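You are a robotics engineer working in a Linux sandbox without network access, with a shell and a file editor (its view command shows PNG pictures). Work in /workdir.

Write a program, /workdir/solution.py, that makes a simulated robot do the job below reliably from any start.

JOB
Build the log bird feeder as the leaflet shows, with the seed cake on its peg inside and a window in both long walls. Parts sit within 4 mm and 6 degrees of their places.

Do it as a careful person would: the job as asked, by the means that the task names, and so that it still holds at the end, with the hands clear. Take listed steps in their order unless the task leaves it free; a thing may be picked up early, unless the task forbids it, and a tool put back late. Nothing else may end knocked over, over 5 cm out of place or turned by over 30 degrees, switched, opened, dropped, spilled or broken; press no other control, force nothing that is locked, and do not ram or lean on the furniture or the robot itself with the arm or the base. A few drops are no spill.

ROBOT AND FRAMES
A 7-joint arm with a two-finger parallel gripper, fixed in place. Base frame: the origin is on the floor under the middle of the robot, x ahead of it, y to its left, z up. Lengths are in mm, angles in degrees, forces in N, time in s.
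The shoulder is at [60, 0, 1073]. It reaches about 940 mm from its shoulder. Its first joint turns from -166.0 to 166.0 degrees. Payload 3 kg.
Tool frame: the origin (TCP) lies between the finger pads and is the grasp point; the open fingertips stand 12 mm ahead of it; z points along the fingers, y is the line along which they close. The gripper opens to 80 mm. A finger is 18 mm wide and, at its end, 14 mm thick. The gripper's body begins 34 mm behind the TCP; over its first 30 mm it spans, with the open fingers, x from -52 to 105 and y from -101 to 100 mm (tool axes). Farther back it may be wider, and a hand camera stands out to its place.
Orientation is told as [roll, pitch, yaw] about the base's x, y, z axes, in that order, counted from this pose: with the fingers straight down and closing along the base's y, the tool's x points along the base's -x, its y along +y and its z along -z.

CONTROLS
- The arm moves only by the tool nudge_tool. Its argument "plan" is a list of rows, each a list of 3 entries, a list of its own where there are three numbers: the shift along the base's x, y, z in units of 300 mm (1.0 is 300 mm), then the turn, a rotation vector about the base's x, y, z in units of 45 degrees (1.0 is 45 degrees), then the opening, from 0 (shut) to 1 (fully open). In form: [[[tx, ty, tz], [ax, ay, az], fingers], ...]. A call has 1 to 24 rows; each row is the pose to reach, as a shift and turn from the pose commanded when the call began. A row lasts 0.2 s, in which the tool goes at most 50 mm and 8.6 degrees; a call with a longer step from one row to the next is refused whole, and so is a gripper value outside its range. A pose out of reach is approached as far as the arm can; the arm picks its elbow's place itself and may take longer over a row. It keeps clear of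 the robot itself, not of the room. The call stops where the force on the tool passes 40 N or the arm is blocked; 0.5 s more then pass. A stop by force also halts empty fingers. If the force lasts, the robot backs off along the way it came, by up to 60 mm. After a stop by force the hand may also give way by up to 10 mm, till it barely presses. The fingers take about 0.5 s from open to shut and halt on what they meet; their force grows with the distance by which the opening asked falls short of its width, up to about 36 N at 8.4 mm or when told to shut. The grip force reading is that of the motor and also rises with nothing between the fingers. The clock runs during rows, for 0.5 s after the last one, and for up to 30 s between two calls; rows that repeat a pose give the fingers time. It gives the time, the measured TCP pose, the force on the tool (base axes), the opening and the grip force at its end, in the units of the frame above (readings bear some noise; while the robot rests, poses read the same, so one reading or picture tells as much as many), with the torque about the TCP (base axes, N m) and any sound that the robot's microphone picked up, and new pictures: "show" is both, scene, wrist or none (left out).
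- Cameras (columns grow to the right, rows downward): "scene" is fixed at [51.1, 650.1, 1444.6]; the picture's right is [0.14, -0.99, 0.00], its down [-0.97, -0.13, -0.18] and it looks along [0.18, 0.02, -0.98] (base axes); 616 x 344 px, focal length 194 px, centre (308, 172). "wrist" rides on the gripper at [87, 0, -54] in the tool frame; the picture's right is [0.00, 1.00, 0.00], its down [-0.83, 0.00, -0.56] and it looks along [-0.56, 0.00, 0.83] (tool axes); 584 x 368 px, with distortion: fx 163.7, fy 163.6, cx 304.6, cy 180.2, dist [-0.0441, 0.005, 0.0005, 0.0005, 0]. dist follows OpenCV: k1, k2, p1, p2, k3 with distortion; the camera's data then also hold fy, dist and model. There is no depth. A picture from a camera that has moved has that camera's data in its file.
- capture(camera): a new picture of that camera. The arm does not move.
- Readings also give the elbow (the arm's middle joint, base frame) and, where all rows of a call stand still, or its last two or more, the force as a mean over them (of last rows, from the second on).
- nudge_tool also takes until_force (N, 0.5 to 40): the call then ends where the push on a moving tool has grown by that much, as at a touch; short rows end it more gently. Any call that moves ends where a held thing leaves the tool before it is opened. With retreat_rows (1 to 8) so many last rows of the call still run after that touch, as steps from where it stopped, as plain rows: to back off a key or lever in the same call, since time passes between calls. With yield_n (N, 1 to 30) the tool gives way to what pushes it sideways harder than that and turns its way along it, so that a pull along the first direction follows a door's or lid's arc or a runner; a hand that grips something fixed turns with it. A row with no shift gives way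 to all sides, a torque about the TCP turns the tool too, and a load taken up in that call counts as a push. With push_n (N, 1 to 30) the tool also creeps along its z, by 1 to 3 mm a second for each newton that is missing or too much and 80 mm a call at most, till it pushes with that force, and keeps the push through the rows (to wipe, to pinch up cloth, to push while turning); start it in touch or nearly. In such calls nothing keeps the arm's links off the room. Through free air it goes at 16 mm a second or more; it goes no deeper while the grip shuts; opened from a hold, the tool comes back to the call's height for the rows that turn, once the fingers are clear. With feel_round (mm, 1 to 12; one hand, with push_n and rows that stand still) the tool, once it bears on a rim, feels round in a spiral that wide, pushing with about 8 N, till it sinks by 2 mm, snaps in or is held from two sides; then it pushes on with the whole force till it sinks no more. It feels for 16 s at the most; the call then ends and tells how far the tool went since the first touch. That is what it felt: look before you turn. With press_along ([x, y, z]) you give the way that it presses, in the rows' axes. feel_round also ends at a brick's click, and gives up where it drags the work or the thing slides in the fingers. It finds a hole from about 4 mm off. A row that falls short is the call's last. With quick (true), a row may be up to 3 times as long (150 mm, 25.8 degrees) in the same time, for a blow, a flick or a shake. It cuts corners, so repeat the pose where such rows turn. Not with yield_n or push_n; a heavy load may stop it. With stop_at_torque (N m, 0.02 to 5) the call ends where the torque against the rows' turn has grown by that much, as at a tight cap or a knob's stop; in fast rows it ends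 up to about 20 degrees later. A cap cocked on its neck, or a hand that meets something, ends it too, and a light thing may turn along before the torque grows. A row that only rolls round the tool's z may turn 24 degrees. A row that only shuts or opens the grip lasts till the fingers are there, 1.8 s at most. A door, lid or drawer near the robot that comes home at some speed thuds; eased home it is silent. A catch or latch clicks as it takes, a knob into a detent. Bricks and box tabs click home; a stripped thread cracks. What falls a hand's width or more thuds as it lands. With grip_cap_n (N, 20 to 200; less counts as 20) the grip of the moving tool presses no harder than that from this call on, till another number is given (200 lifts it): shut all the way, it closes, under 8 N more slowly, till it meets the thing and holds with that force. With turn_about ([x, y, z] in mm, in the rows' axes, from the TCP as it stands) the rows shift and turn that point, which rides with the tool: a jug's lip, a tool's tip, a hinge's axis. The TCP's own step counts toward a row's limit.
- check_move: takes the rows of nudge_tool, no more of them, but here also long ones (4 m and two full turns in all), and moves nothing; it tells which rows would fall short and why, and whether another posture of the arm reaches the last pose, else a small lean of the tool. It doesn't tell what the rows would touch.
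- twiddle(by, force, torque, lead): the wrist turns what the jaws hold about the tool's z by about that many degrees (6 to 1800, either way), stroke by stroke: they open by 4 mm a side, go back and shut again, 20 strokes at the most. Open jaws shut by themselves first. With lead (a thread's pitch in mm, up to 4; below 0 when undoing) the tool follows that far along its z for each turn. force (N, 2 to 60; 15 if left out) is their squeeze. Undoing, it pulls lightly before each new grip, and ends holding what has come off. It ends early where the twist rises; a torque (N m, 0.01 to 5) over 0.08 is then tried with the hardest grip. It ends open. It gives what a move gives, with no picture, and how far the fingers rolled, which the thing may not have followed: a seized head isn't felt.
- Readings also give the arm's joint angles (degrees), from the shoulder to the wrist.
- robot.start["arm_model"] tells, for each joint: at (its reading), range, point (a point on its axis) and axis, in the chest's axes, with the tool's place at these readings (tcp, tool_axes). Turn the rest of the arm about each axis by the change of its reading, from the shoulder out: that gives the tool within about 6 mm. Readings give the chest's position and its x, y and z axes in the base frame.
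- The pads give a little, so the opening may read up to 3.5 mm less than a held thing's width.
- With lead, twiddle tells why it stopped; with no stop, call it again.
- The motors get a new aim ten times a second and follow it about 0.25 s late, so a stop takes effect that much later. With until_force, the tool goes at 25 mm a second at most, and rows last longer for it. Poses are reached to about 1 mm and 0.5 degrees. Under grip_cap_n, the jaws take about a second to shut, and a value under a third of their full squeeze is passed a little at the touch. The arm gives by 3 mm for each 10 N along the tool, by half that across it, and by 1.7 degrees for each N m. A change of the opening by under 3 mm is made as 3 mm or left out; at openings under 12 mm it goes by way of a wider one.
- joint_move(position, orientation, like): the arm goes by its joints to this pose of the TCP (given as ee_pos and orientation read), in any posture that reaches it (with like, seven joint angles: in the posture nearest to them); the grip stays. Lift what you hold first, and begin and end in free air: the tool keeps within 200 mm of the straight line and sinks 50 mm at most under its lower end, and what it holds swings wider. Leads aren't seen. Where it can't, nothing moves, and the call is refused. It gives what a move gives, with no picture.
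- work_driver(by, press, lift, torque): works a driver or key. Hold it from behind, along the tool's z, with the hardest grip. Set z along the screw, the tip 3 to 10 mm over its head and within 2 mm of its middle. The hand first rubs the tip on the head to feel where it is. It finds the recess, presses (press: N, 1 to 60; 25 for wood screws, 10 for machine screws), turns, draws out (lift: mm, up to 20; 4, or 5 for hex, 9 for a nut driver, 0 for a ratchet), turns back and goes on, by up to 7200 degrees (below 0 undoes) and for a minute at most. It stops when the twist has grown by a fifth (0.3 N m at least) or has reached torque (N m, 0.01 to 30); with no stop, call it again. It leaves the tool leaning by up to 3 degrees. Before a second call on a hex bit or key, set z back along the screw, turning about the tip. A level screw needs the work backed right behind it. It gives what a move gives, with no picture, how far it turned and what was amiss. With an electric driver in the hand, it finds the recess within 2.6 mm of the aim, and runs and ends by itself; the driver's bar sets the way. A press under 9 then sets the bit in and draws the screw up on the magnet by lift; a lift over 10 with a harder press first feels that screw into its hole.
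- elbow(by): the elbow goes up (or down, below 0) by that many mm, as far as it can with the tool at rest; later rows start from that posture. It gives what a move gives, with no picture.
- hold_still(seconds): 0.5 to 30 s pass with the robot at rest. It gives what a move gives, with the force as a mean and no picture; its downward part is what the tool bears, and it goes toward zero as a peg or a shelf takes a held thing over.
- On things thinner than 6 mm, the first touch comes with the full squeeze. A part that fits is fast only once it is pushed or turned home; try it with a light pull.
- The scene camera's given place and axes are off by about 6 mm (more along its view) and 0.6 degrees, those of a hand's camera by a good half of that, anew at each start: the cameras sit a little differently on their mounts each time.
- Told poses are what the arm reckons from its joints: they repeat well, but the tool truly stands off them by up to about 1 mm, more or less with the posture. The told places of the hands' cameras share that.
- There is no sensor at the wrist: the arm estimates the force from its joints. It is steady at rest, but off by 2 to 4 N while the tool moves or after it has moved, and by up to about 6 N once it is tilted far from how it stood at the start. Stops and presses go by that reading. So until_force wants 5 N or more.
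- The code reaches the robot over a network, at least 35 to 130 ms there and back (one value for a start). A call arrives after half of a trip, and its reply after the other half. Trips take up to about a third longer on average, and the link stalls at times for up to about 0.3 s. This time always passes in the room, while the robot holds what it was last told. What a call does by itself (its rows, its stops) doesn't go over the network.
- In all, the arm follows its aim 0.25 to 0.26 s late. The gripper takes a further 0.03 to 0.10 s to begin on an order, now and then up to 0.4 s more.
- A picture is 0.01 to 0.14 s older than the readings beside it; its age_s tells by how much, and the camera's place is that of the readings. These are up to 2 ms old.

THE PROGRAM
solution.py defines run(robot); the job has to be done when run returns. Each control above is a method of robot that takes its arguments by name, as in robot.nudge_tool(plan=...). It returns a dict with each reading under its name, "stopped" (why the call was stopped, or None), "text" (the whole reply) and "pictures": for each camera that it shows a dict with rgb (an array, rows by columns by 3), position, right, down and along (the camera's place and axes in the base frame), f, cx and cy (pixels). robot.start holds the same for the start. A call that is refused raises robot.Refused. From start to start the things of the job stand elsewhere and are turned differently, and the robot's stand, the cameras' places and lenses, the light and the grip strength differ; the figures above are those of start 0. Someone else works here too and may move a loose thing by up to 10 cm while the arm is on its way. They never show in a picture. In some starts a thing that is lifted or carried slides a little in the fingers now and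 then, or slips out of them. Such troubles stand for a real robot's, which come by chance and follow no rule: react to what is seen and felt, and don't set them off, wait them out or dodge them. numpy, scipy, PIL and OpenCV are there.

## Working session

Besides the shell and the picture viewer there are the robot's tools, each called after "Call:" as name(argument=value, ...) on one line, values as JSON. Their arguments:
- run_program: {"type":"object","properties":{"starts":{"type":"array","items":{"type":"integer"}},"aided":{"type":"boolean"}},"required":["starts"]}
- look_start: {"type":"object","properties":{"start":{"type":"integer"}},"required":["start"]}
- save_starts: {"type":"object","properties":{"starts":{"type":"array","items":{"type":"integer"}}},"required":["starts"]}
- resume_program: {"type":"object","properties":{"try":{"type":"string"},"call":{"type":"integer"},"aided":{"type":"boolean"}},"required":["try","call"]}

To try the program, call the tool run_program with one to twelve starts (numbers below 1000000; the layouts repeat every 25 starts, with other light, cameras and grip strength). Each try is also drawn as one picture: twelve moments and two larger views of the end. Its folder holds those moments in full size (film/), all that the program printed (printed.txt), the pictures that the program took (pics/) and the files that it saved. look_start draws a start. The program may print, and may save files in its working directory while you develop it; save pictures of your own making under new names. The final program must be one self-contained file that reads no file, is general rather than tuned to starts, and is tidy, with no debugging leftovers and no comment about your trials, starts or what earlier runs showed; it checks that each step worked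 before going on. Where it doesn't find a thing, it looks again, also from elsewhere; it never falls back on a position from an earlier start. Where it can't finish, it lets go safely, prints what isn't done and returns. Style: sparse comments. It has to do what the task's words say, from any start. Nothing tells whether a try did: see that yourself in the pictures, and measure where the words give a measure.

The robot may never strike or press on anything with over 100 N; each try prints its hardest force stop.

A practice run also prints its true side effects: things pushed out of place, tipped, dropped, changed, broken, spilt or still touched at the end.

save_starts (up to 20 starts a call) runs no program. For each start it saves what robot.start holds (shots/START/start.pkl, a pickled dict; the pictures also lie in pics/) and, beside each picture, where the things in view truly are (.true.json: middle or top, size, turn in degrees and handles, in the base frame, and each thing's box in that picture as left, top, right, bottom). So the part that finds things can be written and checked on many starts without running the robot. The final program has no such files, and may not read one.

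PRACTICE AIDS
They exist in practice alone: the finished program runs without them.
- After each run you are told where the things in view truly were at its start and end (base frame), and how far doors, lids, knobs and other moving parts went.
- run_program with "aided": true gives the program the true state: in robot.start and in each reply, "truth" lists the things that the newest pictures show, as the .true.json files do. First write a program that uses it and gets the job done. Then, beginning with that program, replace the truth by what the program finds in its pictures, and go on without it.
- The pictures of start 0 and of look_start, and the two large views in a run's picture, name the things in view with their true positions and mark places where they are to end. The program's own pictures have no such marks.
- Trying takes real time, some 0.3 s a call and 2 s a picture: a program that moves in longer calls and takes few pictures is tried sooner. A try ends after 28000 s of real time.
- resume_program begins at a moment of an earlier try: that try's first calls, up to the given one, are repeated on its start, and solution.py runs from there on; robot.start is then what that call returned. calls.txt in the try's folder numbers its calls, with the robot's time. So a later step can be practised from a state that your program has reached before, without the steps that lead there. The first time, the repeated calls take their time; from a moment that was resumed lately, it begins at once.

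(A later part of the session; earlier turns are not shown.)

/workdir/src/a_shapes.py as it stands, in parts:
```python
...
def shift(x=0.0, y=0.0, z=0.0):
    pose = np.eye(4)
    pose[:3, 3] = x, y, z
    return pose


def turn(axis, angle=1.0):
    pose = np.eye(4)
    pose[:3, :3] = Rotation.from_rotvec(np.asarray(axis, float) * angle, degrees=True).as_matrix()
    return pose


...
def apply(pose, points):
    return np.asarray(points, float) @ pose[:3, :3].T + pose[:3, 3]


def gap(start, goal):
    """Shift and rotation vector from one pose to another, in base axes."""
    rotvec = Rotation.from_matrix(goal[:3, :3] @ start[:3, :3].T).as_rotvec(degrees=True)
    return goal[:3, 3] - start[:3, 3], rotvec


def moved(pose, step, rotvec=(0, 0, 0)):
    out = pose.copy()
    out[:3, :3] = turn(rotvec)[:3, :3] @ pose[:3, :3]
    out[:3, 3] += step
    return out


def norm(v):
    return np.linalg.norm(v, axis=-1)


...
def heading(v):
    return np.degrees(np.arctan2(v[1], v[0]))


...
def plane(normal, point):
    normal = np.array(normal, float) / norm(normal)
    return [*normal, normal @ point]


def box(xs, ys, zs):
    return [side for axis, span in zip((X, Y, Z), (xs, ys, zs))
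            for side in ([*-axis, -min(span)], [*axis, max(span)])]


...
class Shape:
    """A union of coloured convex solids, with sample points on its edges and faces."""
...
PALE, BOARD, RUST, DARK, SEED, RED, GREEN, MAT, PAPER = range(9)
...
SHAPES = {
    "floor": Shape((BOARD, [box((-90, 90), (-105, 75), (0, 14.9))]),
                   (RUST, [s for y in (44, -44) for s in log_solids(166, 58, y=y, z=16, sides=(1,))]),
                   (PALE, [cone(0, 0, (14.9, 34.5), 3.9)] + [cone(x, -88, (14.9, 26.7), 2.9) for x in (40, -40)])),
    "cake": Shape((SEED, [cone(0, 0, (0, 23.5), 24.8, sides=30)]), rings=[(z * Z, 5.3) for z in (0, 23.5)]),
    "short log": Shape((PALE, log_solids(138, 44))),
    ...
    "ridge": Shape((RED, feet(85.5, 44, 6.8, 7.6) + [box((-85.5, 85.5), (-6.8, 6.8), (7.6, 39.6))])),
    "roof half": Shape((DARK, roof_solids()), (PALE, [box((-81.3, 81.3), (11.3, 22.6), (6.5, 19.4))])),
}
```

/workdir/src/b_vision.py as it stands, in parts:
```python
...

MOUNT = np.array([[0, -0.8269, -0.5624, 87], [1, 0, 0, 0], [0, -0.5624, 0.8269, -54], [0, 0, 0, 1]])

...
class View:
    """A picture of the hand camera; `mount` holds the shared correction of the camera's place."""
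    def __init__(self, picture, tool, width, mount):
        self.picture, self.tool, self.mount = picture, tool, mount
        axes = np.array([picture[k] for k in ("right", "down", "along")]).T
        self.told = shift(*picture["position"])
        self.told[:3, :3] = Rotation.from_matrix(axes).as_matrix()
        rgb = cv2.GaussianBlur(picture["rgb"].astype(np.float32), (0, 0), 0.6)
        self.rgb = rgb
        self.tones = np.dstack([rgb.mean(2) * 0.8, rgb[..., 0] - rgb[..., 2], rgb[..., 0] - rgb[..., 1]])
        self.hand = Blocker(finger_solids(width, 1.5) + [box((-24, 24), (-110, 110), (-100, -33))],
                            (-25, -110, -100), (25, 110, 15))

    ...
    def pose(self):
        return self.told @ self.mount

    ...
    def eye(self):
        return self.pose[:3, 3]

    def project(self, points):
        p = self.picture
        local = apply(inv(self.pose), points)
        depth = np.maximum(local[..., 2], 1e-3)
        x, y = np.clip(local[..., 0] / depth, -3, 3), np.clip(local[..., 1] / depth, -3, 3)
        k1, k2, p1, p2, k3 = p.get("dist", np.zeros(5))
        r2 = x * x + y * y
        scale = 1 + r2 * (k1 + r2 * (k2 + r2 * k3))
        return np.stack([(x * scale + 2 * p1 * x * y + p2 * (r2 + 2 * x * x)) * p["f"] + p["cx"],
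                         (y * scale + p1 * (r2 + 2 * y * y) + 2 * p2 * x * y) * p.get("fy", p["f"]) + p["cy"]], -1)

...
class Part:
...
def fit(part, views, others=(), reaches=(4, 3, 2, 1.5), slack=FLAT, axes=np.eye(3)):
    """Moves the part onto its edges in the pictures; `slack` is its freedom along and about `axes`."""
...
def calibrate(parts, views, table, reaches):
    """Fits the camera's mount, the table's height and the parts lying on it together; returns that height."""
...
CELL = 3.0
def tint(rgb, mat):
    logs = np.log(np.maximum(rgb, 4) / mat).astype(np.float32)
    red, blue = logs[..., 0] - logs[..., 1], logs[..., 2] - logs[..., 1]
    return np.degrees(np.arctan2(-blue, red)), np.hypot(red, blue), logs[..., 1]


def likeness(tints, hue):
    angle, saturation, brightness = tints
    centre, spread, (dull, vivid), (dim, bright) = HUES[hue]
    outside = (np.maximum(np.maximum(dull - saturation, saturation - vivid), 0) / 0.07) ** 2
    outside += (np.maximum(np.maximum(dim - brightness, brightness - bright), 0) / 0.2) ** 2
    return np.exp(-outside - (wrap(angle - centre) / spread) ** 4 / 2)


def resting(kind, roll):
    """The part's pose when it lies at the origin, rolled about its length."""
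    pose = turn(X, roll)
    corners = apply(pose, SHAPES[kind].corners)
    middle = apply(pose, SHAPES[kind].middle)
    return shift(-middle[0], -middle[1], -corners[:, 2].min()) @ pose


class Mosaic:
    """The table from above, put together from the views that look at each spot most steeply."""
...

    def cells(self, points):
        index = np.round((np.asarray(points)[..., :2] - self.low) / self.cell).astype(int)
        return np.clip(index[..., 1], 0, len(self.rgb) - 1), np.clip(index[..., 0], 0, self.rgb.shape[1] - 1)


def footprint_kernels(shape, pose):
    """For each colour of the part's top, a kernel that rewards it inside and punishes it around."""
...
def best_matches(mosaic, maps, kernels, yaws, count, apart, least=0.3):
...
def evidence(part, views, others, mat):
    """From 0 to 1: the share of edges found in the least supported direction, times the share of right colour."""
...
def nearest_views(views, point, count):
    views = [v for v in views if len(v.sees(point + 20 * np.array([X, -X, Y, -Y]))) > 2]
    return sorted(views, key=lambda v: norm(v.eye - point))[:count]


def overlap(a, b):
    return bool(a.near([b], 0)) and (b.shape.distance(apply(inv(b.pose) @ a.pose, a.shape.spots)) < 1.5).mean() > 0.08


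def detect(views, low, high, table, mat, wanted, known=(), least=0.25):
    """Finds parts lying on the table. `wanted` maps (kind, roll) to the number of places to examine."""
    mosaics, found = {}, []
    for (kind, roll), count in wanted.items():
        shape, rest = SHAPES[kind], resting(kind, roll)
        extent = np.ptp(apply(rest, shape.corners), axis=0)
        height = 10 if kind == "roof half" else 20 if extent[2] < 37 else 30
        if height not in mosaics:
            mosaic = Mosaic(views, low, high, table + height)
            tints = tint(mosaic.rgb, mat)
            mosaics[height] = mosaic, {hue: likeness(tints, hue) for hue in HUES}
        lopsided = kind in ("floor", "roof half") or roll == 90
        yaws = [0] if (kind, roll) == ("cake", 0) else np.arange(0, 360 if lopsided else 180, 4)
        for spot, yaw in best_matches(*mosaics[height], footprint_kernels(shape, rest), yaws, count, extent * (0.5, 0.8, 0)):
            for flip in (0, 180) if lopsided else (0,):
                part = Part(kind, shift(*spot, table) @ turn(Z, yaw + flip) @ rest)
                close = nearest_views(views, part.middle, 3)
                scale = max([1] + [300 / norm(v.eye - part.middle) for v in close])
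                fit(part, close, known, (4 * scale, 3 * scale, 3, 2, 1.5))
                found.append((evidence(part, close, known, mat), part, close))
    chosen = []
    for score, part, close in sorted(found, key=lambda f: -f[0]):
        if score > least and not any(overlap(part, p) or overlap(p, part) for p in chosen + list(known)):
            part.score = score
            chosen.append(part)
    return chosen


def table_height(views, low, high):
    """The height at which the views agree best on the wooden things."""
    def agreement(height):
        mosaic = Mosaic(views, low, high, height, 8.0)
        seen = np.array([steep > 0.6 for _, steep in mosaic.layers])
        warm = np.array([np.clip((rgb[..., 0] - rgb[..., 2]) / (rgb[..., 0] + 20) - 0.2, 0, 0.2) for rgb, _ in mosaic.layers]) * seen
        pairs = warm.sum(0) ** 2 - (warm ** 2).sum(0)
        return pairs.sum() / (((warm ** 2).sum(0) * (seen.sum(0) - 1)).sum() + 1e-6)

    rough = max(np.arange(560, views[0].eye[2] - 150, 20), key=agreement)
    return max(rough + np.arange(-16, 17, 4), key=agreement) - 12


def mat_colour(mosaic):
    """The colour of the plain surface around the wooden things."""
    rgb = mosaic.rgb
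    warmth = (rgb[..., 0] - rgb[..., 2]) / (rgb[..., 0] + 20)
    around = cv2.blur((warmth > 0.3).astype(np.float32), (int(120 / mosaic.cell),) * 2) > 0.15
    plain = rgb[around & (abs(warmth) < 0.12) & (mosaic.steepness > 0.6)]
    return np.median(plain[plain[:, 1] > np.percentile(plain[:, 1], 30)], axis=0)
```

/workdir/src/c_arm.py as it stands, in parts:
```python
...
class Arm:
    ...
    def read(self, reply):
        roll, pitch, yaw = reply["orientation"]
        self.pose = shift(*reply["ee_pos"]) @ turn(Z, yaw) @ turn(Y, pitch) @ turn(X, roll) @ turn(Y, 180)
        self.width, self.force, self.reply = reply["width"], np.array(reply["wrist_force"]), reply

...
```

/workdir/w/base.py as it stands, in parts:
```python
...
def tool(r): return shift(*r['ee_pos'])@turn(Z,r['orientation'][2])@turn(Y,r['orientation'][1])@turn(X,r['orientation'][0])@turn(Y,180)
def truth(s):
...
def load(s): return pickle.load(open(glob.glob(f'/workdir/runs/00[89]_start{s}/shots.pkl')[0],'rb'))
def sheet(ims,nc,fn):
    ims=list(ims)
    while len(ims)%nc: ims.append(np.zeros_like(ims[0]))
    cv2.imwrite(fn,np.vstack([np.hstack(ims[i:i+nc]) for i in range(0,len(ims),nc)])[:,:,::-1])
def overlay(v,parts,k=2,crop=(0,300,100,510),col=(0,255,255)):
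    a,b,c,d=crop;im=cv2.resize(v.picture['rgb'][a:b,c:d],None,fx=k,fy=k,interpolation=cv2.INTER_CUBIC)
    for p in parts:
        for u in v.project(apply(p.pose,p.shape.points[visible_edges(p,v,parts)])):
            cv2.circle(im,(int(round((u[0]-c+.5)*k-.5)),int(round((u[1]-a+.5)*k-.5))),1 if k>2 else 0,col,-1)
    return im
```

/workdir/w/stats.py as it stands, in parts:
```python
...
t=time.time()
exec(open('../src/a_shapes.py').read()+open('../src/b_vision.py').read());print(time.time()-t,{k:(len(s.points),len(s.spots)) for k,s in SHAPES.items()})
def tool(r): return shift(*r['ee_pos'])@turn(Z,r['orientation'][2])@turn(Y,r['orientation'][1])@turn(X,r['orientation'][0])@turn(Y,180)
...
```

```bash
cd /workdir
python3 - <<'E'
import re
s=open('src/b_vision.py').read()
s=s.replace("MOUNT = np.array([[0, -0.8269, -0.5624, 87], [1, 0, 0, 0], [0, -0.5624, 0.8269, -54], [0, 0, 0, 1]])","CAMERA = np.array([86.6, 0, -53.7])")
s=s.replace('''        self.picture, self.tool, self.mount = picture, tool, mount
''','''        self.picture, self.mount = picture, mount
''').replace('''        rgb = cv2.GaussianBlur(picture["rgb"]''','''        self.tool = moved(tool, self.told[:3, 3] - apply(tool, CAMERA))
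        rgb = cv2.GaussianBlur(picture["rgb"]''')
a=s.index("def detect(");b=s.index("def table_height(")
s=s[:a]+'''def settle(part, views, others, mat, coarse=4):
    """Fits a part that lies on the table to the nearest views and scores it."""
    close = nearest_views(views, part.middle, 3)
    scale = max([1] + [300 / norm(v.eye - part.middle) for v in close])
    fit(part, close, others, (coarse * scale, 0.75 * coarse * scale, 3, 2, 1.5))
    part.score = evidence(part, close, others, mat)
    return part


def guesses(family, spot, yaw, table):
    for kind, roll in family:
        for flip in (0, 180) if kind in ("floor", "roof half") or roll == 90 else (0,):
            yield Part(kind, shift(spot[0], spot[1], table) @ turn(Z, yaw + flip) @ resting(kind, roll))


def identify(part, family, views, others, table, mat):
    """The member of the family that fits best where this part lies."""
    tried = [settle(p, views, others, mat, 3) for p in guesses(family, part.middle, heading(part.pose[:, 0]), table)]
    return max(tried, key=lambda p: p.score)


def detect(family, count, views, low, high, table, mat, known=(), least=0.2):
    """Finds up to `count` parts on the table; a family lists look-alikes as (kind, roll)."""
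    found = []
    for kind, roll in family:
        shape, rest = SHAPES[kind], resting(kind, roll)
        extent = np.ptp(apply(rest, shape.corners), axis=0)
        mosaic = Mosaic(views, low, high, table + (10 if kind == "roof half" else min(0.7 * extent[2], 24)))
        kernels, tints, unclaimed = footprint_kernels(shape, rest), tint(mosaic.rgb, mat), ~mosaic.covered(known, 3)
        maps = {hue: likeness(tints, hue) * unclaimed for hue in kernels}
        yaws = [0] if (kind, roll) == ("cake", 0) else np.arange(0, 360 if kind in ("floor", "roof half") or roll == 90 else 180, 4)
        for spot, yaw in best_matches(mosaic, maps, kernels, yaws, 2 * count + 2, extent * (0.5, 0.8, 0)):
            found += [settle(p, views, known, mat) for p in guesses([(kind, roll)], spot, yaw, table)]
    chosen = []
    for part in sorted(found, key=lambda p: -p.score):
        if part.score > least / 2 and not any(overlap(part, p) or overlap(p, part) for p in chosen + list(known)):
            chosen.append(part)
    for k, part in enumerate(chosen):
        chosen[k] = identify(part, family, views, chosen[:k] + chosen[k + 1:] + list(known), table, mat)
    return sorted((p for p in chosen if p.score > least), key=lambda p: -p.score)[:count]


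'''+s[b:]
s=s.replace('''    def cells(self, points):''','''    def covered(self, parts, margin):
        """The cells within `margin` of the parts' outlines."""
        mask = np.zeros(self.rgb.shape[:2], np.uint8)
        for part in parts:
            corners = (apply(part.pose, part.shape.corners)[:, :2] - self.low) / self.cell
            cv2.fillConvexPoly(mask, cv2.convexHull(np.round(corners * 16).astype(np.int32)), 1, shift=4)
        return cv2.distanceTransform(1 - mask, cv2.DIST_L2, 5) * self.cell <= margin

    def cells(self, points):''')
open('src/b_vision.py','w').write(s)
E
cat > w/t1.py <<'E'
from base import *
import sys
FAM=[([('roof half',0)],2),([('cake',0)],1),([('ridge',0)],1),([('perch',0)],1),([('window log',0),('window log',180),('gable',0)],6),([('short log',0)],6)]
for s in map(int,sys.argv[1:]):
    st,S=load(s);M=np.eye(4);V=[View(p,tool(r),80,M) for r,p in S];t=time.time()
    lo,hi=(-300,-500),(1050,950)
    z=table_height(V[2:7],lo,hi);mat=mat_colour(Mosaic(V,lo,hi,z,6));z0=z
    P=detect([('floor',0)],1,V,lo,hi,z,mat,least=.05);f0=P[0].score
    z=calibrate(P,V,z,(4,4,3,3,2,2,1.5,1.5))
    for fam,n in FAM: 
        P+=detect(fam,n+1,V,lo,hi,z,mat,P,least=.1)
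        if fam[0][0]=='perch':z=calibrate([p for p in P if p.score>.3],V,z,(3,2,1.5,1.5))
    nm=lambda p:p.kind[0]+p.kind[1]+('v' if p.pose[2,2]<0 else '')
    print(s,z0,round(z,1),round(time.time()-t,1),' '.join('%s%.0f'%(nm(p),100*p.score) for p in P),flush=True)
    pickle.dump(([(p.kind,p.pose,p.score) for p in P],z,mat,M),open(f'det{s}.pkl','wb'))
    T=truth(s)
    if T: print('   err',*[ (round(norm(q.middle-p.middle),1) if (q.kind==p.kind and q.pose[2,2]*p.pose[2,2]>0) else 'X '+p.kind) for p in T for q in [min(P,key=lambda q:norm(q.middle-p.middle))]])
E
cd w; export OMP_NUM_THREADS=1; (python3 t1.py 0 1 2 3 5 6 7 8 9 10 11 12 > o1.txt 2>&1 &  python3 t1.py 13 14 15 16 17 18 19 20 21 22 23 24 > o2.txt 2>&1; wait); cat o1.txt o2.txt
```

```text
<string>:460: RuntimeWarning: overflow encountered in multiply
0 732.0 738.4 21.5 fl44 ro69 ro66 ro13 ca64 ca17 ri69 pe50 ga68 wi54 wiv52 wiv50 ga50 wi46 wiv37 sh60 sh57 sh56 sh53 sh52 sh50 sh21
   err 1.9 1.9 2.5 2.5 2.3 2.3 1.8 1.8 2.2 1.9 2.4 2.4 2.1 2.0 1.9 2.3
1 744.0 741.5 21.0 fl69 ro77 ro76 ro23 ca67 ca19 ri81 pe74 wi72 ga69 ga64 wiv60 wi59 wiv58 wiv36 sh67 sh64 sh64 sh64 sh62 sh57 sh21
2 740.0 741.7 20.6 fl66 ro73 ro73 ca75 ca19 ri71 pe58 ga62 ga58 wi58 wiv56 wiv51 wi49 wiv40 sh60 sh59 sh59 sh57 sh55 sh52 sh19
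3 744.0 741.2 20.5 fl57 ro76 ro70 ro17 ca63 ca16 ri74 pe64 ga64 ga60 wiv58 wi55 wi54 wi52 wiv42 sh62 sh61 sh60 sh57 sh51 sh51 sh12
   err 3.2 2.5 3.3 2.5 1.8 2.6 2.6 2.6 2.5 X window log 2.7 2.8 2.5 2.8 2.8 2.4
5 724.0 732.7 20.3 fl32 ro65 ro60 ca71 ca17 ri61 pe52 ga61 wiv52 ga51 wiv49 wi48 wi45 wiv36 sh61 sh58 sh55 sh54 sh52 sh50 sh18
6 740.0 739.1 21.1 fl70 ro72 ro69 ro11 ca77 ca20 ri84 pe73 ga74 wi71 ga68 wi67 wiv67 wiv60 wiv40 sh74 sh67 sh66 sh66 sh65 sh64 sh23
7 744.0 741.1 20.8 fl50 ro79 ro74 ro10 ca71 ca16 ri78 pe64 ga67 wi59 wiv59 wiv54 wi52 wiv36 ga29 sh60 sh59 sh59 sh58 sh57 sh55 sh24
8 740.0 740.6 21.1 fl66 ro76 ro73 ca74 ca19 ri77 pe67 ga68 ga65 wiv62 wi57 wiv56 wi56 wiv38 sh65 sh62 sh61 sh59 sh59 sh58 sh17
   err 2.2 1.7 1.7 1.2 0.8 0.8 1.7 1.4 1.0 1.8 1.4 1.3 1.7 2.2 2.2 1.3
9 736.0 734.7 22.4 fl67 ro83 ro79 ro15 ca75 ca18 ri87 pe73 wi67 wi67 wiv64 wiv62 ga62 ga59 wiv41 sh77 sh74 sh71 sh63 sh58 sh56 sh19
10 740.0 742.7 20.9 fl53 ro75 ro74 ca78 ca17 ri70 pe60 ga70 ga60 wi53 wiv53 wi50 wiv49 wiv38 sh57 sh56 sh53 sh51 sh50 sh46 sh17
11 748.0 745.7 21.5 fl61 ro72 ro63 ro12 ca66 ca16 ri72 pe64 ga64 ga61 wiv53 wi52 wiv51 wi50 wi37 sh57 sh53 sh52 sh52 sh51 sh50 sh19
12 732.0 732.8 20.5 fl69 ro83 ro74 ro15 ca79 ca18 ri78 pe73 ga72 wiv67 ga65 wiv64 wi61 wi58 wiv37 sh67 sh64 sh63 sh59 sh58 sh51 sh13
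<string>:460: RuntimeWarning: overflow encountered in multiply
13 748.0 743.0 21.6 fl40 ro79 ro76 ro10 ca77 ca16 ri83 pe68 ga73 ga69 wiv59 wi59 wi56 wi56 wiv35 sh66 sh65 sh57 sh55 sh54 sh53 sh19
   err 5.1 4.2 3.5 3.4 4.2 4.6 4.2 3.7 3.9 X window log 3.9 3.5 4.2 5.5 3.6 6.1
14 732.0 739.3 21.2 fl48 ro72 ro70 ro13 ca63 ca20 ri71 pe72 wiv68 ga68 ga61 wiv60 wi60 wi58 wi42 sh74 sh72 sh71 sh68 sh64 sh62 sh22
   err 2.1 2.0 2.3 2.4 2.0 1.9 1.8 1.6 2.2 2.1 2.3 2.2 2.0 1.3 2.2 1.4
15 744.0 742.5 20.7 fl58 ro80 ro79 ca70 ca15 ri77 pe56 wiv64 wiv63 wi63 ga62 ga58 wiv43 wiv39 sh76 sh66 sh65 sh65 sh62 sh59 sh17
   err 2.6 2.5 2.5 2.6 X window log 2.7 2.5 2.6 2.8 2.6 2.5 2.5 2.7 2.6 2.6 2.6
16 752.0 745.3 21.3 fl40 ro76 ro74 ro14 ca76 ca20 ri78 pe73 wi69 ga63 wiv62 wiv62 ga60 wi57 wi38 sh73 sh72 sh66 sh61 sh59 sh56 sh24
17 744.0 740.3 20.8 fl54 ro78 ro75 ro13 ca76 ca17 ri78 pe65 ga64 wiv61 wi58 wi56 ga54 wiv52 wi39 sh64 sh63 sh60 sh59 sh54 sh54 sh21
18 752.0 746.1 21.0 fl51 ro83 ro77 ro11 ca75 ca16 ri81 pe75 ga73 wiv66 wi66 ga64 wiv63 wi60 wiv43 sh68 sh67 sh64 sh64 sh62 sh61 sh20
19 736.0 733.2 21.3 fl47 ro82 ro78 ro13 ca78 ca20 ri85 pe71 ga75 wiv69 ga68 wi64 wiv63 wi62 wiv44 sh69 sh68 sh67 sh66 sh65 sh61 sh17
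20 732.0 734.9 21.6 fl68 ro69 ro59 ro14 ca70 ca20 ri81 pe68 wiv68 wi67 wiv66 wi66 ga63 ga55 wi37 sh70 sh70 sh62 sh62 sh58 sh41 sh20
   err 5.5 5.9 5.1 5.4 6.1 5.7 5.2 5.6 5.5 5.3 5.7 5.4 5.8 6.0 5.3 6.4
21 732.0 734.6 22.5 fl53 ro69 ro60 ro14 ca66 ca16 ri70 pe54 ga50 ga50 wiv49 wi45 wiv43 wi38 wiv37 sh52 sh52 sh51 sh50 sh48 sh48 sh17
22 748.0 740.3 20.9 fl37 ro81 ro73 ro18 ca70 ca12 ri76 pe69 ga69 ga66 wiv65 wiv63 wi62 wi60 wiv40 sh66 sh65 sh63 sh63 sh61 sh61 sh20
   err 0.4 0.7 0.7 1.0 1.0 0.9 0.5 0.5 0.5 0.4 0.4 0.7 0.8 0.4 0.5 1.1
23 740.0 739.5 20.5 fl50 ro76 ro66 ca71 ca15 ri81 pe50 ga64 ga63 wiv55 wiv50 wi47 wi42 wiv36 sh57 sh57 sh54 sh53 sh52 sh52 sh16
   err 2.0 2.3 1.4 2.4 1.9 2.0 2.2 1.7 1.7 2.2 2.5 2.7 1.6 1.7 1.5 2.5
24 744.0 738.9 20.1 fl33 ro80 ro63 ro11 ca72 ca16 ri74 pe60 ga60 ga59 wiv54 wiv53 wi52 wi46 wi36 sh62 sh62 sh58 sh57 sh53 sh52 sh15
   err 3.7 3.2 3.1 3.7 4.5 4.2 3.8 3.3 3.7 4.0 2.9 4.0 3.5 3.3 3.7 3.3
```

```bash
cd /workdir; python3 - <<'E'
s=open('src/a_shapes.py').read()
s=s.replace('''(6.5, 19.4))])),
}''','''(6.5, 19.4))])),
    "leaflet": Shape((PAPER, [box((-210, 210), (0, 153), (5, 265)) + [plane((0, -3 ** 0.5, 1), (0, 0, 5)), plane((0, 3 ** 0.5, -1), (0, 3, 5))]]),
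                     spacing=6),
}''')
open('src/a_shapes.py','w').write(s)
s=open('src/b_vision.py').read()
s=s.replace("np.stack([(x * scale","np.stack([(x * scale")
s=s.replace('''def table_height(''','''def find_leaflets(views, low, high, table, mat):
    """Leaning sheets of paper, found by their lower edge on the mat."""
    mosaic = Mosaic(views, low, high, table + 5)
    maps = {hue: likeness(tint(mosaic.rgb, mat), hue) for hue in (PAPER, MAT)}
    x, y = np.meshgrid(*[np.arange(-80, 81) * CELL] * 2)
    inside = (abs(x) < 210) & (y > 0) & (y < 25)
    around = (abs(x) < 235) & (y > -15) & (y < 25) & ~inside
    kernels = {PAPER: np.float32(inside / inside.sum() / 2), MAT: np.float32(around / around.sum() / 2)}
    for spot, yaw in best_matches(mosaic, maps, kernels, np.arange(0, 360, 3), 2, (400, 300), 0.55):
        leaflet = Part("leaflet", shift(*spot, table) @ turn(Z, yaw))
        leaflet.start = leaflet.pose.copy()
        fit(leaflet, sorted(views, key=lambda v: norm(v.eye - leaflet.pose[:3, 3]))[:5], reaches=(8, 6, 4, 3, 2))
        yield leaflet


def table_height(''')
open('src/b_vision.py','w').write(s)
E
cat > w/t2.py <<'E'
from base import *
import sys
ims=[]
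for s in map(int,sys.argv[1:]):
    st,S=load(s);D,z,mat,M=pickle.load(open(f'det{s}.pkl','rb'));V=[View(p,tool(r),80,M) for r,p in S];t=time.time()
    lo,hi=(-300,-500),(1050,1050)
    Ls=list(find_leaflets(V,lo,hi,z,mat));print(s,round(time.time()-t,1),[(L.pose[:3,3],round(heading(L.pose[:,0])),np.concatenate(gap(L.start,L.pose))[[0,1,5]]) for L in Ls])
    pickle.dump([L.pose for L in Ls],open(f'leaf{s}.pkl','wb'))
    v=min(V[9:],key=lambda v:norm(v.eye-Ls[0].pose[:3,3])) if Ls else V[12]
    ims.append(overlay(v,Ls,1,(0,300,30,560),(255,0,255)))
sheet(ims,4,'a.png')
E
cd w; python3 t2.py 0 1 2 3 5 6 7 8 9 10 11 12 13 14 15 16 17 18 19 20 21 22 23 24
```

```text
0 3.1 [(array([572.35, 731.28, 738.44]), -36, array([-0.65,  1.28, -0.22])), (array([873.67, 311.43, 738.43]), -135, array([ 6.67, -1.57,  0.  ]))]
1 3.0 [(array([939.3 , -22.18, 741.53]), -91, array([-2.7 ,  0.82, -0.83])), (array([787.25, 818.76, 741.53]), -90, array([ 7.25,  4.76, -0.04]))]
2 3.3 [(array([701.96, 615.27, 741.67]), -42, array([ 2.96, -0.73, -0.32])), (array([876.15, 211.89, 741.67]), 45, array([ 0.15,  3.89, -0.15]))]
3 3.1 [(array([665.18, 671.31, 741.23]), -139, array([ 2.18, -1.69, -0.69])), (array([854.41, 404.19, 741.23]), -40, array([ 2.41,  4.19, -1.24]))]
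5 3.0 [(array([569.28, 730.96, 732.71]), -41, array([ 2.28, -2.04,  1.32])), (array([873.95, 316.98, 732.71]), -135, array([ 6.95, -2.02,  0.27]))]
6 3.0 [(array([642.22, 713.59, 739.06]), -47, array([ 3.22, -1.41,  1.  ])), (array([824.44, 950.43, 739.06]), -174, array([-6.56, -1.57,  0.34]))]
7 3.0 [(array([622.71, 687.76, 741.11]), -52, array([ 1.71, -0.24, -0.75])), (array([872.87, 310.07, 741.11]), -135, array([5.87, 0.07, 0.11]))]
8 2.9 [(array([713.08, 739.74, 740.58]), -49, array([ 2.08,  0.74, -0.94])), (array([880.95,  78.64, 740.58]), 45, array([1.95, 2.64, 0.14]))]
9 2.9 [(array([774.6 , 651.58, 734.68]), -39, array([ 3.6 , -0.42,  0.31])), (array([887.25, 178.72, 734.68]), -135, array([ 8.25,  0.72, -0.35]))]
10 2.9 [(array([686.49, 530.41, 742.69]), -48, array([2.49, 1.41, 0.23])), (array([493.16, 897.44, 742.69]), -45, array([4.16, 5.44, 0.1 ]))]
11 2.9 [(array([614.87, 755.26, 745.7 ]), -57, array([-0.13,  4.26, -0.43])), (array([889.83, 112.95, 745.7 ]), -135, array([ 7.83, -2.05, -0.27]))]
12 3.1 [(array([540.97, 851.18, 732.84]), -45, array([3.97, 1.18, 0.02])), (array([699.  , 325.2 , 732.84]), -45, array([ 0.  ,  3.2 , -0.42]))]
13 3.0 [(array([650.83, 667.49, 743.04]), -40, array([-0.17,  3.49, -0.86])), (array([891.09, 109.98, 743.04]), -135, array([ 9.09, -2.02, -0.42]))]
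14 3.0 [(array([1027.32,   42.73,  739.33]), -91, array([ 4.32, -0.27, -0.97])), (array([461.81, 729.22, 739.33]), 90, array([-6.19,  2.22,  0.16]))]
15 3.0 [(array([683.46, 802.19, 742.5 ]), -171, array([-0.54,  0.19, -0.33])), (array([575.18, 479.3 , 742.5 ]), -47, array([2.18, 1.3 , 0.62]))]
16 3.1 [(array([799.22, 533.87, 745.34]), -60, array([ 1.22, -1.13,  0.41])), (array([579.39, 883.9 , 745.34]), -45, array([6.39, 0.9 , 0.1 ]))]
17 3.2 [(array([695.18, 631.37, 740.33]), -44, array([-3.82,  3.37, -1.67])), (array([882.99, 216.49, 740.33]), 45, array([ 0.99,  2.49, -0.26]))]
18 3.1 [(array([505.72, 861.34, 746.13]), -49, array([-1.28, -0.66, -0.52])), (array([795.58, 576.48, 746.13]), 6, array([ 0.58,  2.48, -0.14]))]
19 3.1 [(array([819.24, 738.81, 733.18]), -51, array([-2.76, -0.19, -0.13])), (array([886.25, 181.93, 733.18]), -135, array([ 7.25, -2.07, -0.21]))]
20 3.1 [(array([720.76, 566.03, 734.94]), -59, array([ 3.76, -4.97,  1.26])), (array([885.77, 104.47, 734.94]), -135, array([ 6.77, -1.53, -0.27]))]
21 3.0 [(array([842.69, 671.89, 734.56]), -37, array([-0.31, -1.11, -0.92])), (array([-121.81,  777.08,  734.56]), 136, array([-4.81, -3.92,  0.97]))]
22 3.3 [(array([505.98, 881.73, 740.34]), -45, array([4.98, 1.73, 0.01])), (array([909.91, 499.17, 740.34]), -67, array([ 3.91,  6.17, -0.62]))]
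23 3.2 [(array([829.82, 133.48, 739.47]), -93, array([ 1.82, -2.52, -0.22])), (array([309.24, 817.62, 739.47]), 90, array([-5.76,  3.62,  0.18]))]
24 3.2 [(array([709.37, 632.09, 738.89]), -48, array([ 4.37,  1.09, -0.31])), (array([888.8 , 110.82, 738.89]), -136, array([ 9.8 , -1.18, -0.51]))]
```

View /workdir/w/a.png

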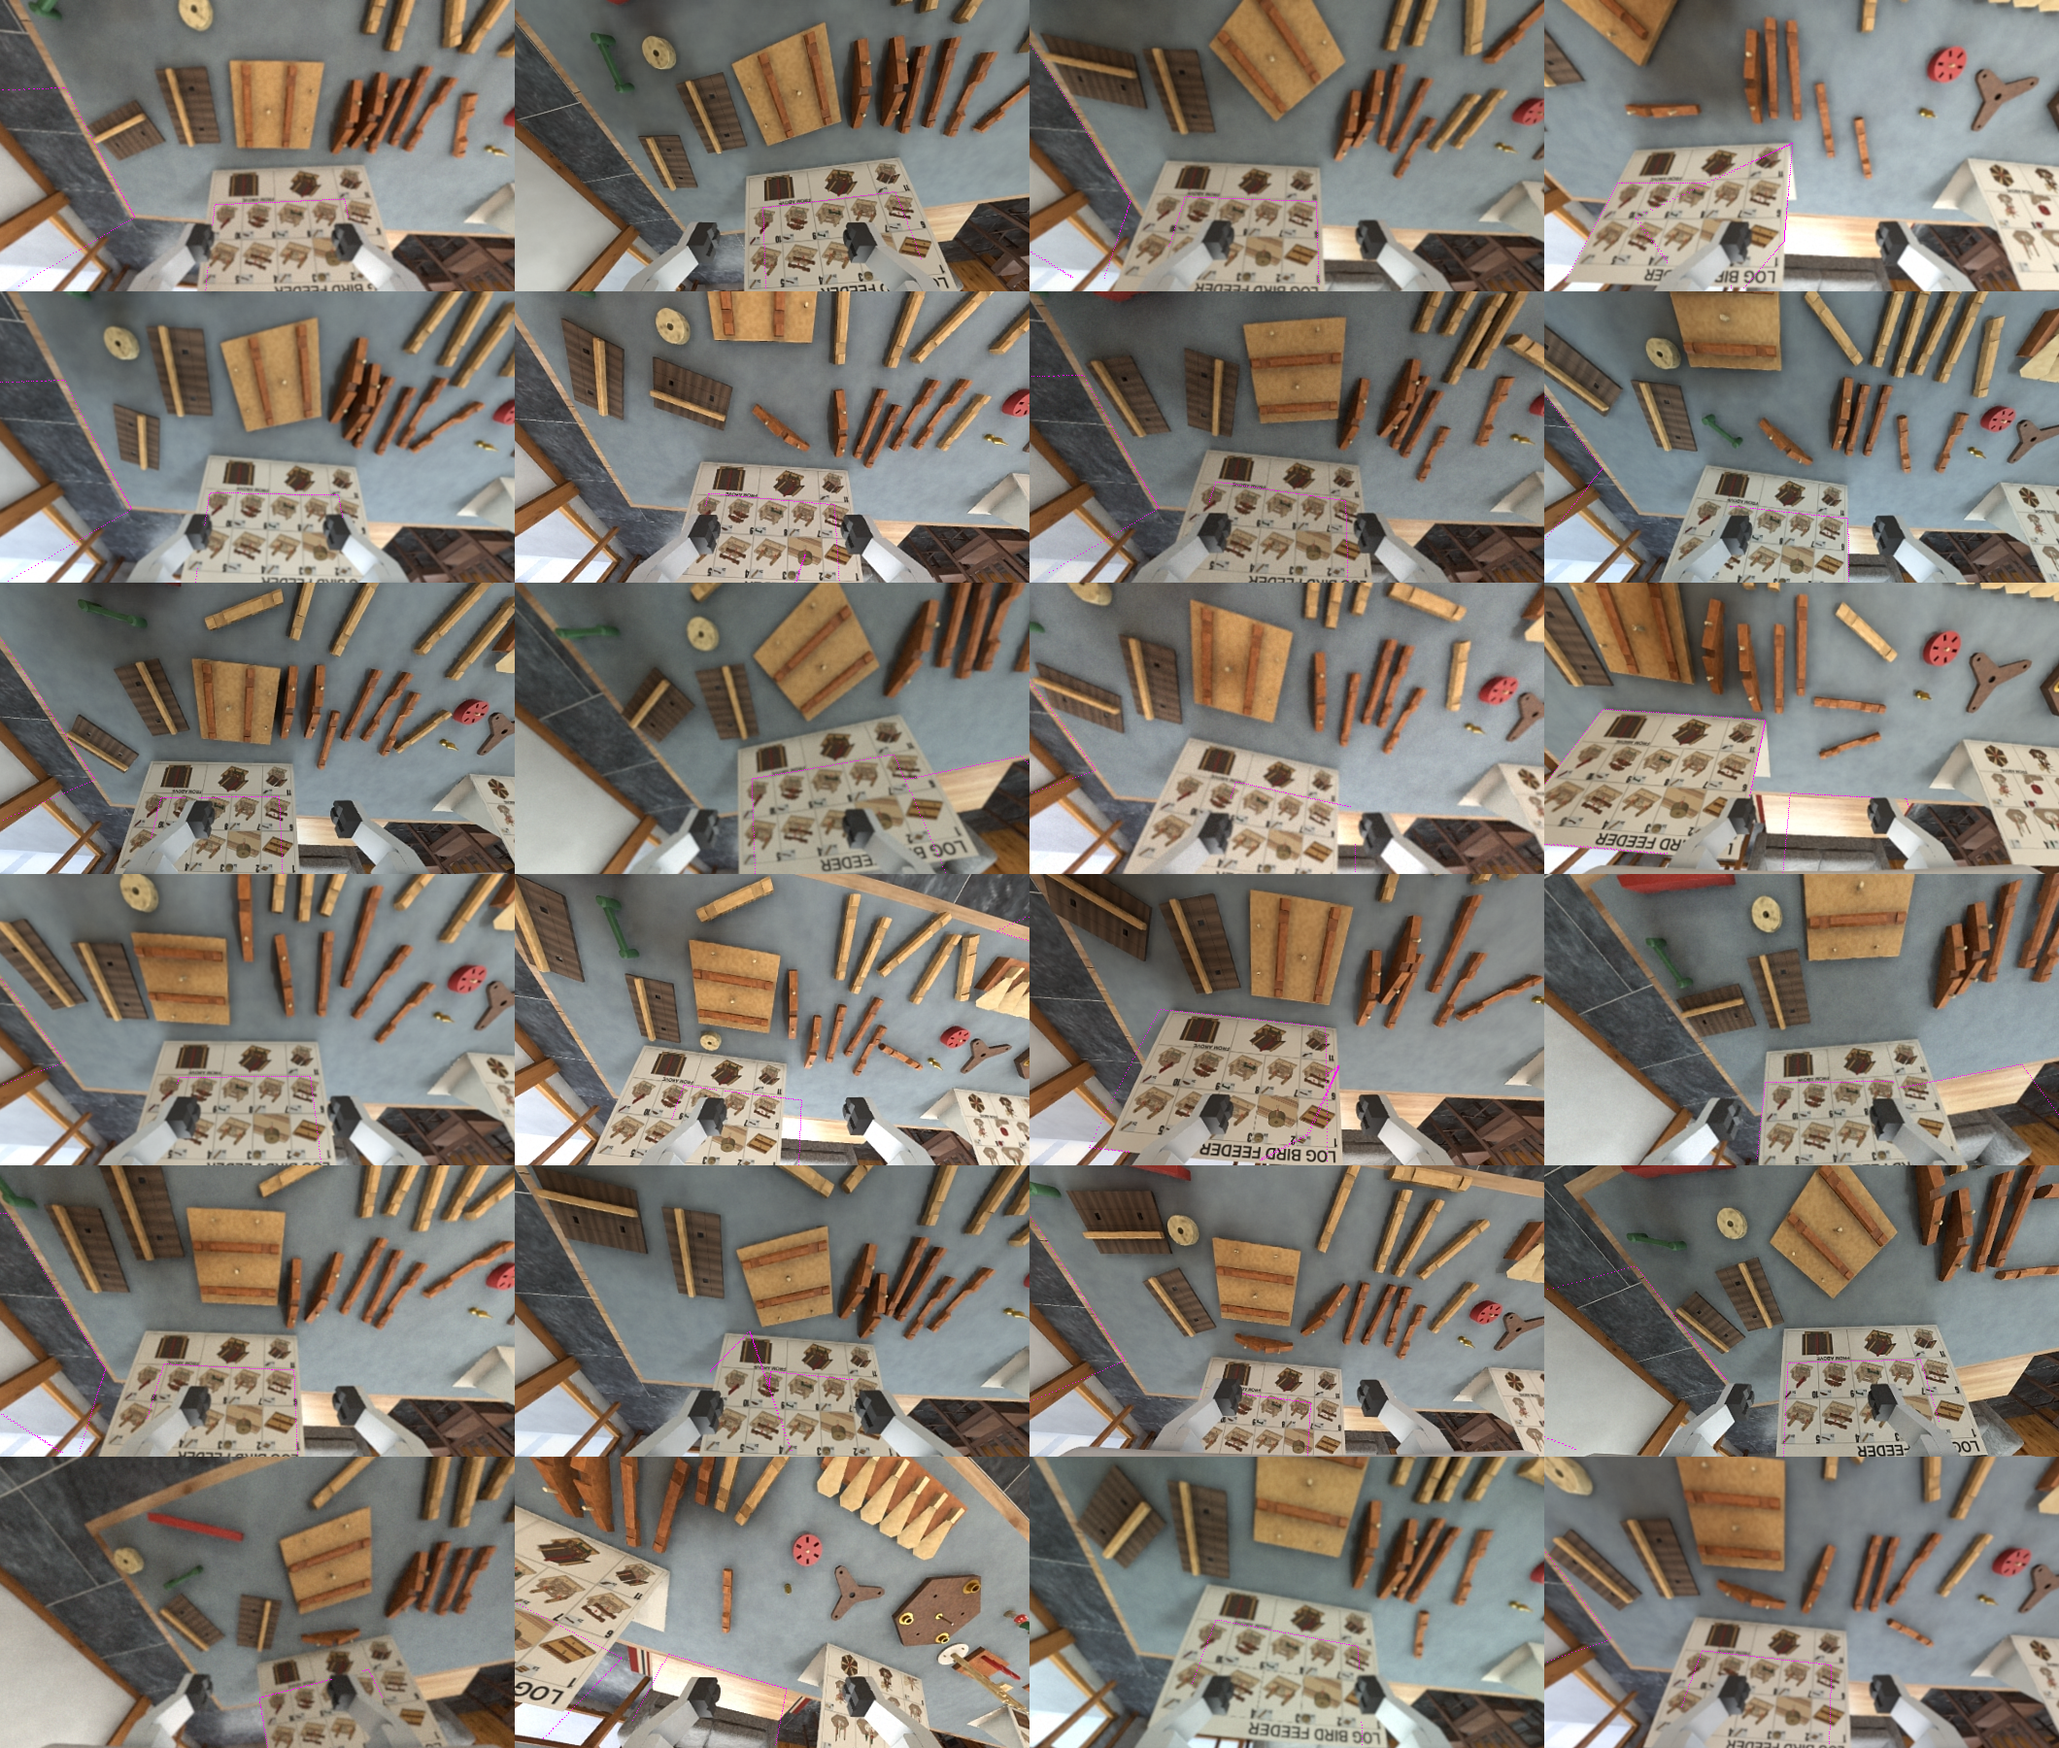

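```bash
cd /workdir/w; cat > t3.py <<'E'
from base import *
ims=[]
for s in (0,8,12,14,15,19,21,23):
    st,S=load(s);D,z,mat,M=pickle.load(open(f'det{s}.pkl','rb'));V=[View(p,tool(r),80,M) for r,p in S]
    m=Mosaic(V,(-300,-500),(1050,1050),z+5);a,sat,b=tint(m.rgb,mat)
    ims.append(np.dstack([np.clip(sat*400,0,255),np.clip(128+b*200,0,255),likeness((a,sat,b),MAT)*255]).astype(np.uint8)[::-1])
    ims.append(np.dstack([likeness((a,sat,b),PAPER)*255,np.clip(a,0,255),likeness((a,sat,b),MAT)*255]).astype(np.uint8)[::-1])
    if s in(12,15):
        L=[p for p in pickle.load(open(f'leaf{s}.pkl','rb')) if norm(p[:2,3])<850][0]
        for y in (-30,-15,-6,5,10,20,40):
            c=m.cells(apply(L,[(x,y,0) for x in range(-200,200,5)]));print(s,y,*[np.percentile(k[c],[10,50,90]) for k in (a,sat,b)])
sheet(ims,4,'a.png')
E
python3 t3.py
```

```text
12 -30 [ 38.42  79.8  127.79] [0.01 0.01 0.02] [-0.2  -0.15 -0.09]
12 -15 [-168.99   97.08  168.37] [0.01 0.01 0.02] [-0.23 -0.18 -0.11]
12 -6 [ 46.04  73.76 142.02] [0.01 0.02 0.04] [-0.31 -0.27 -0.19]
12 5 [49.49 50.59 51.72] [0.14 0.16 0.17] [0.08 0.13 0.17]
12 10 [49.49 50.87 52.36] [0.16 0.18 0.23] [-0.03  0.14  0.2 ]
12 20 [48.48 49.9  55.74] [0.16 0.19 0.49] [-0.66  0.16  0.29]
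12 40 [40.19 48.22 50.24] [0.16 0.23 0.48] [-0.8   0.04  0.3 ]
15 -30 [ 15.43  76.99 121.24] [0.01 0.01 0.02] [-0.13 -0.11 -0.03]
15 -15 [-165.41  100.27  162.69] [0.   0.01 0.02] [-0.15 -0.12 -0.07]
15 -6 [-154.43   87.06  147.83] [0.01 0.01 0.02] [-0.28 -0.22 -0.14]
15 5 [47.23 49.14 50.76] [0.13 0.14 0.16] [0.16 0.21 0.25]
15 10 [47.8  49.41 51.68] [0.14 0.15 0.24] [-0.07  0.23  0.28]
15 20 [47.16 48.69 55.5 ] [0.14 0.16 0.49] [-0.84  0.25  0.35]
15 40 [41.97 47.25 49.31] [0.14 0.19 0.49] [-0.81  0.11  0.39]
```

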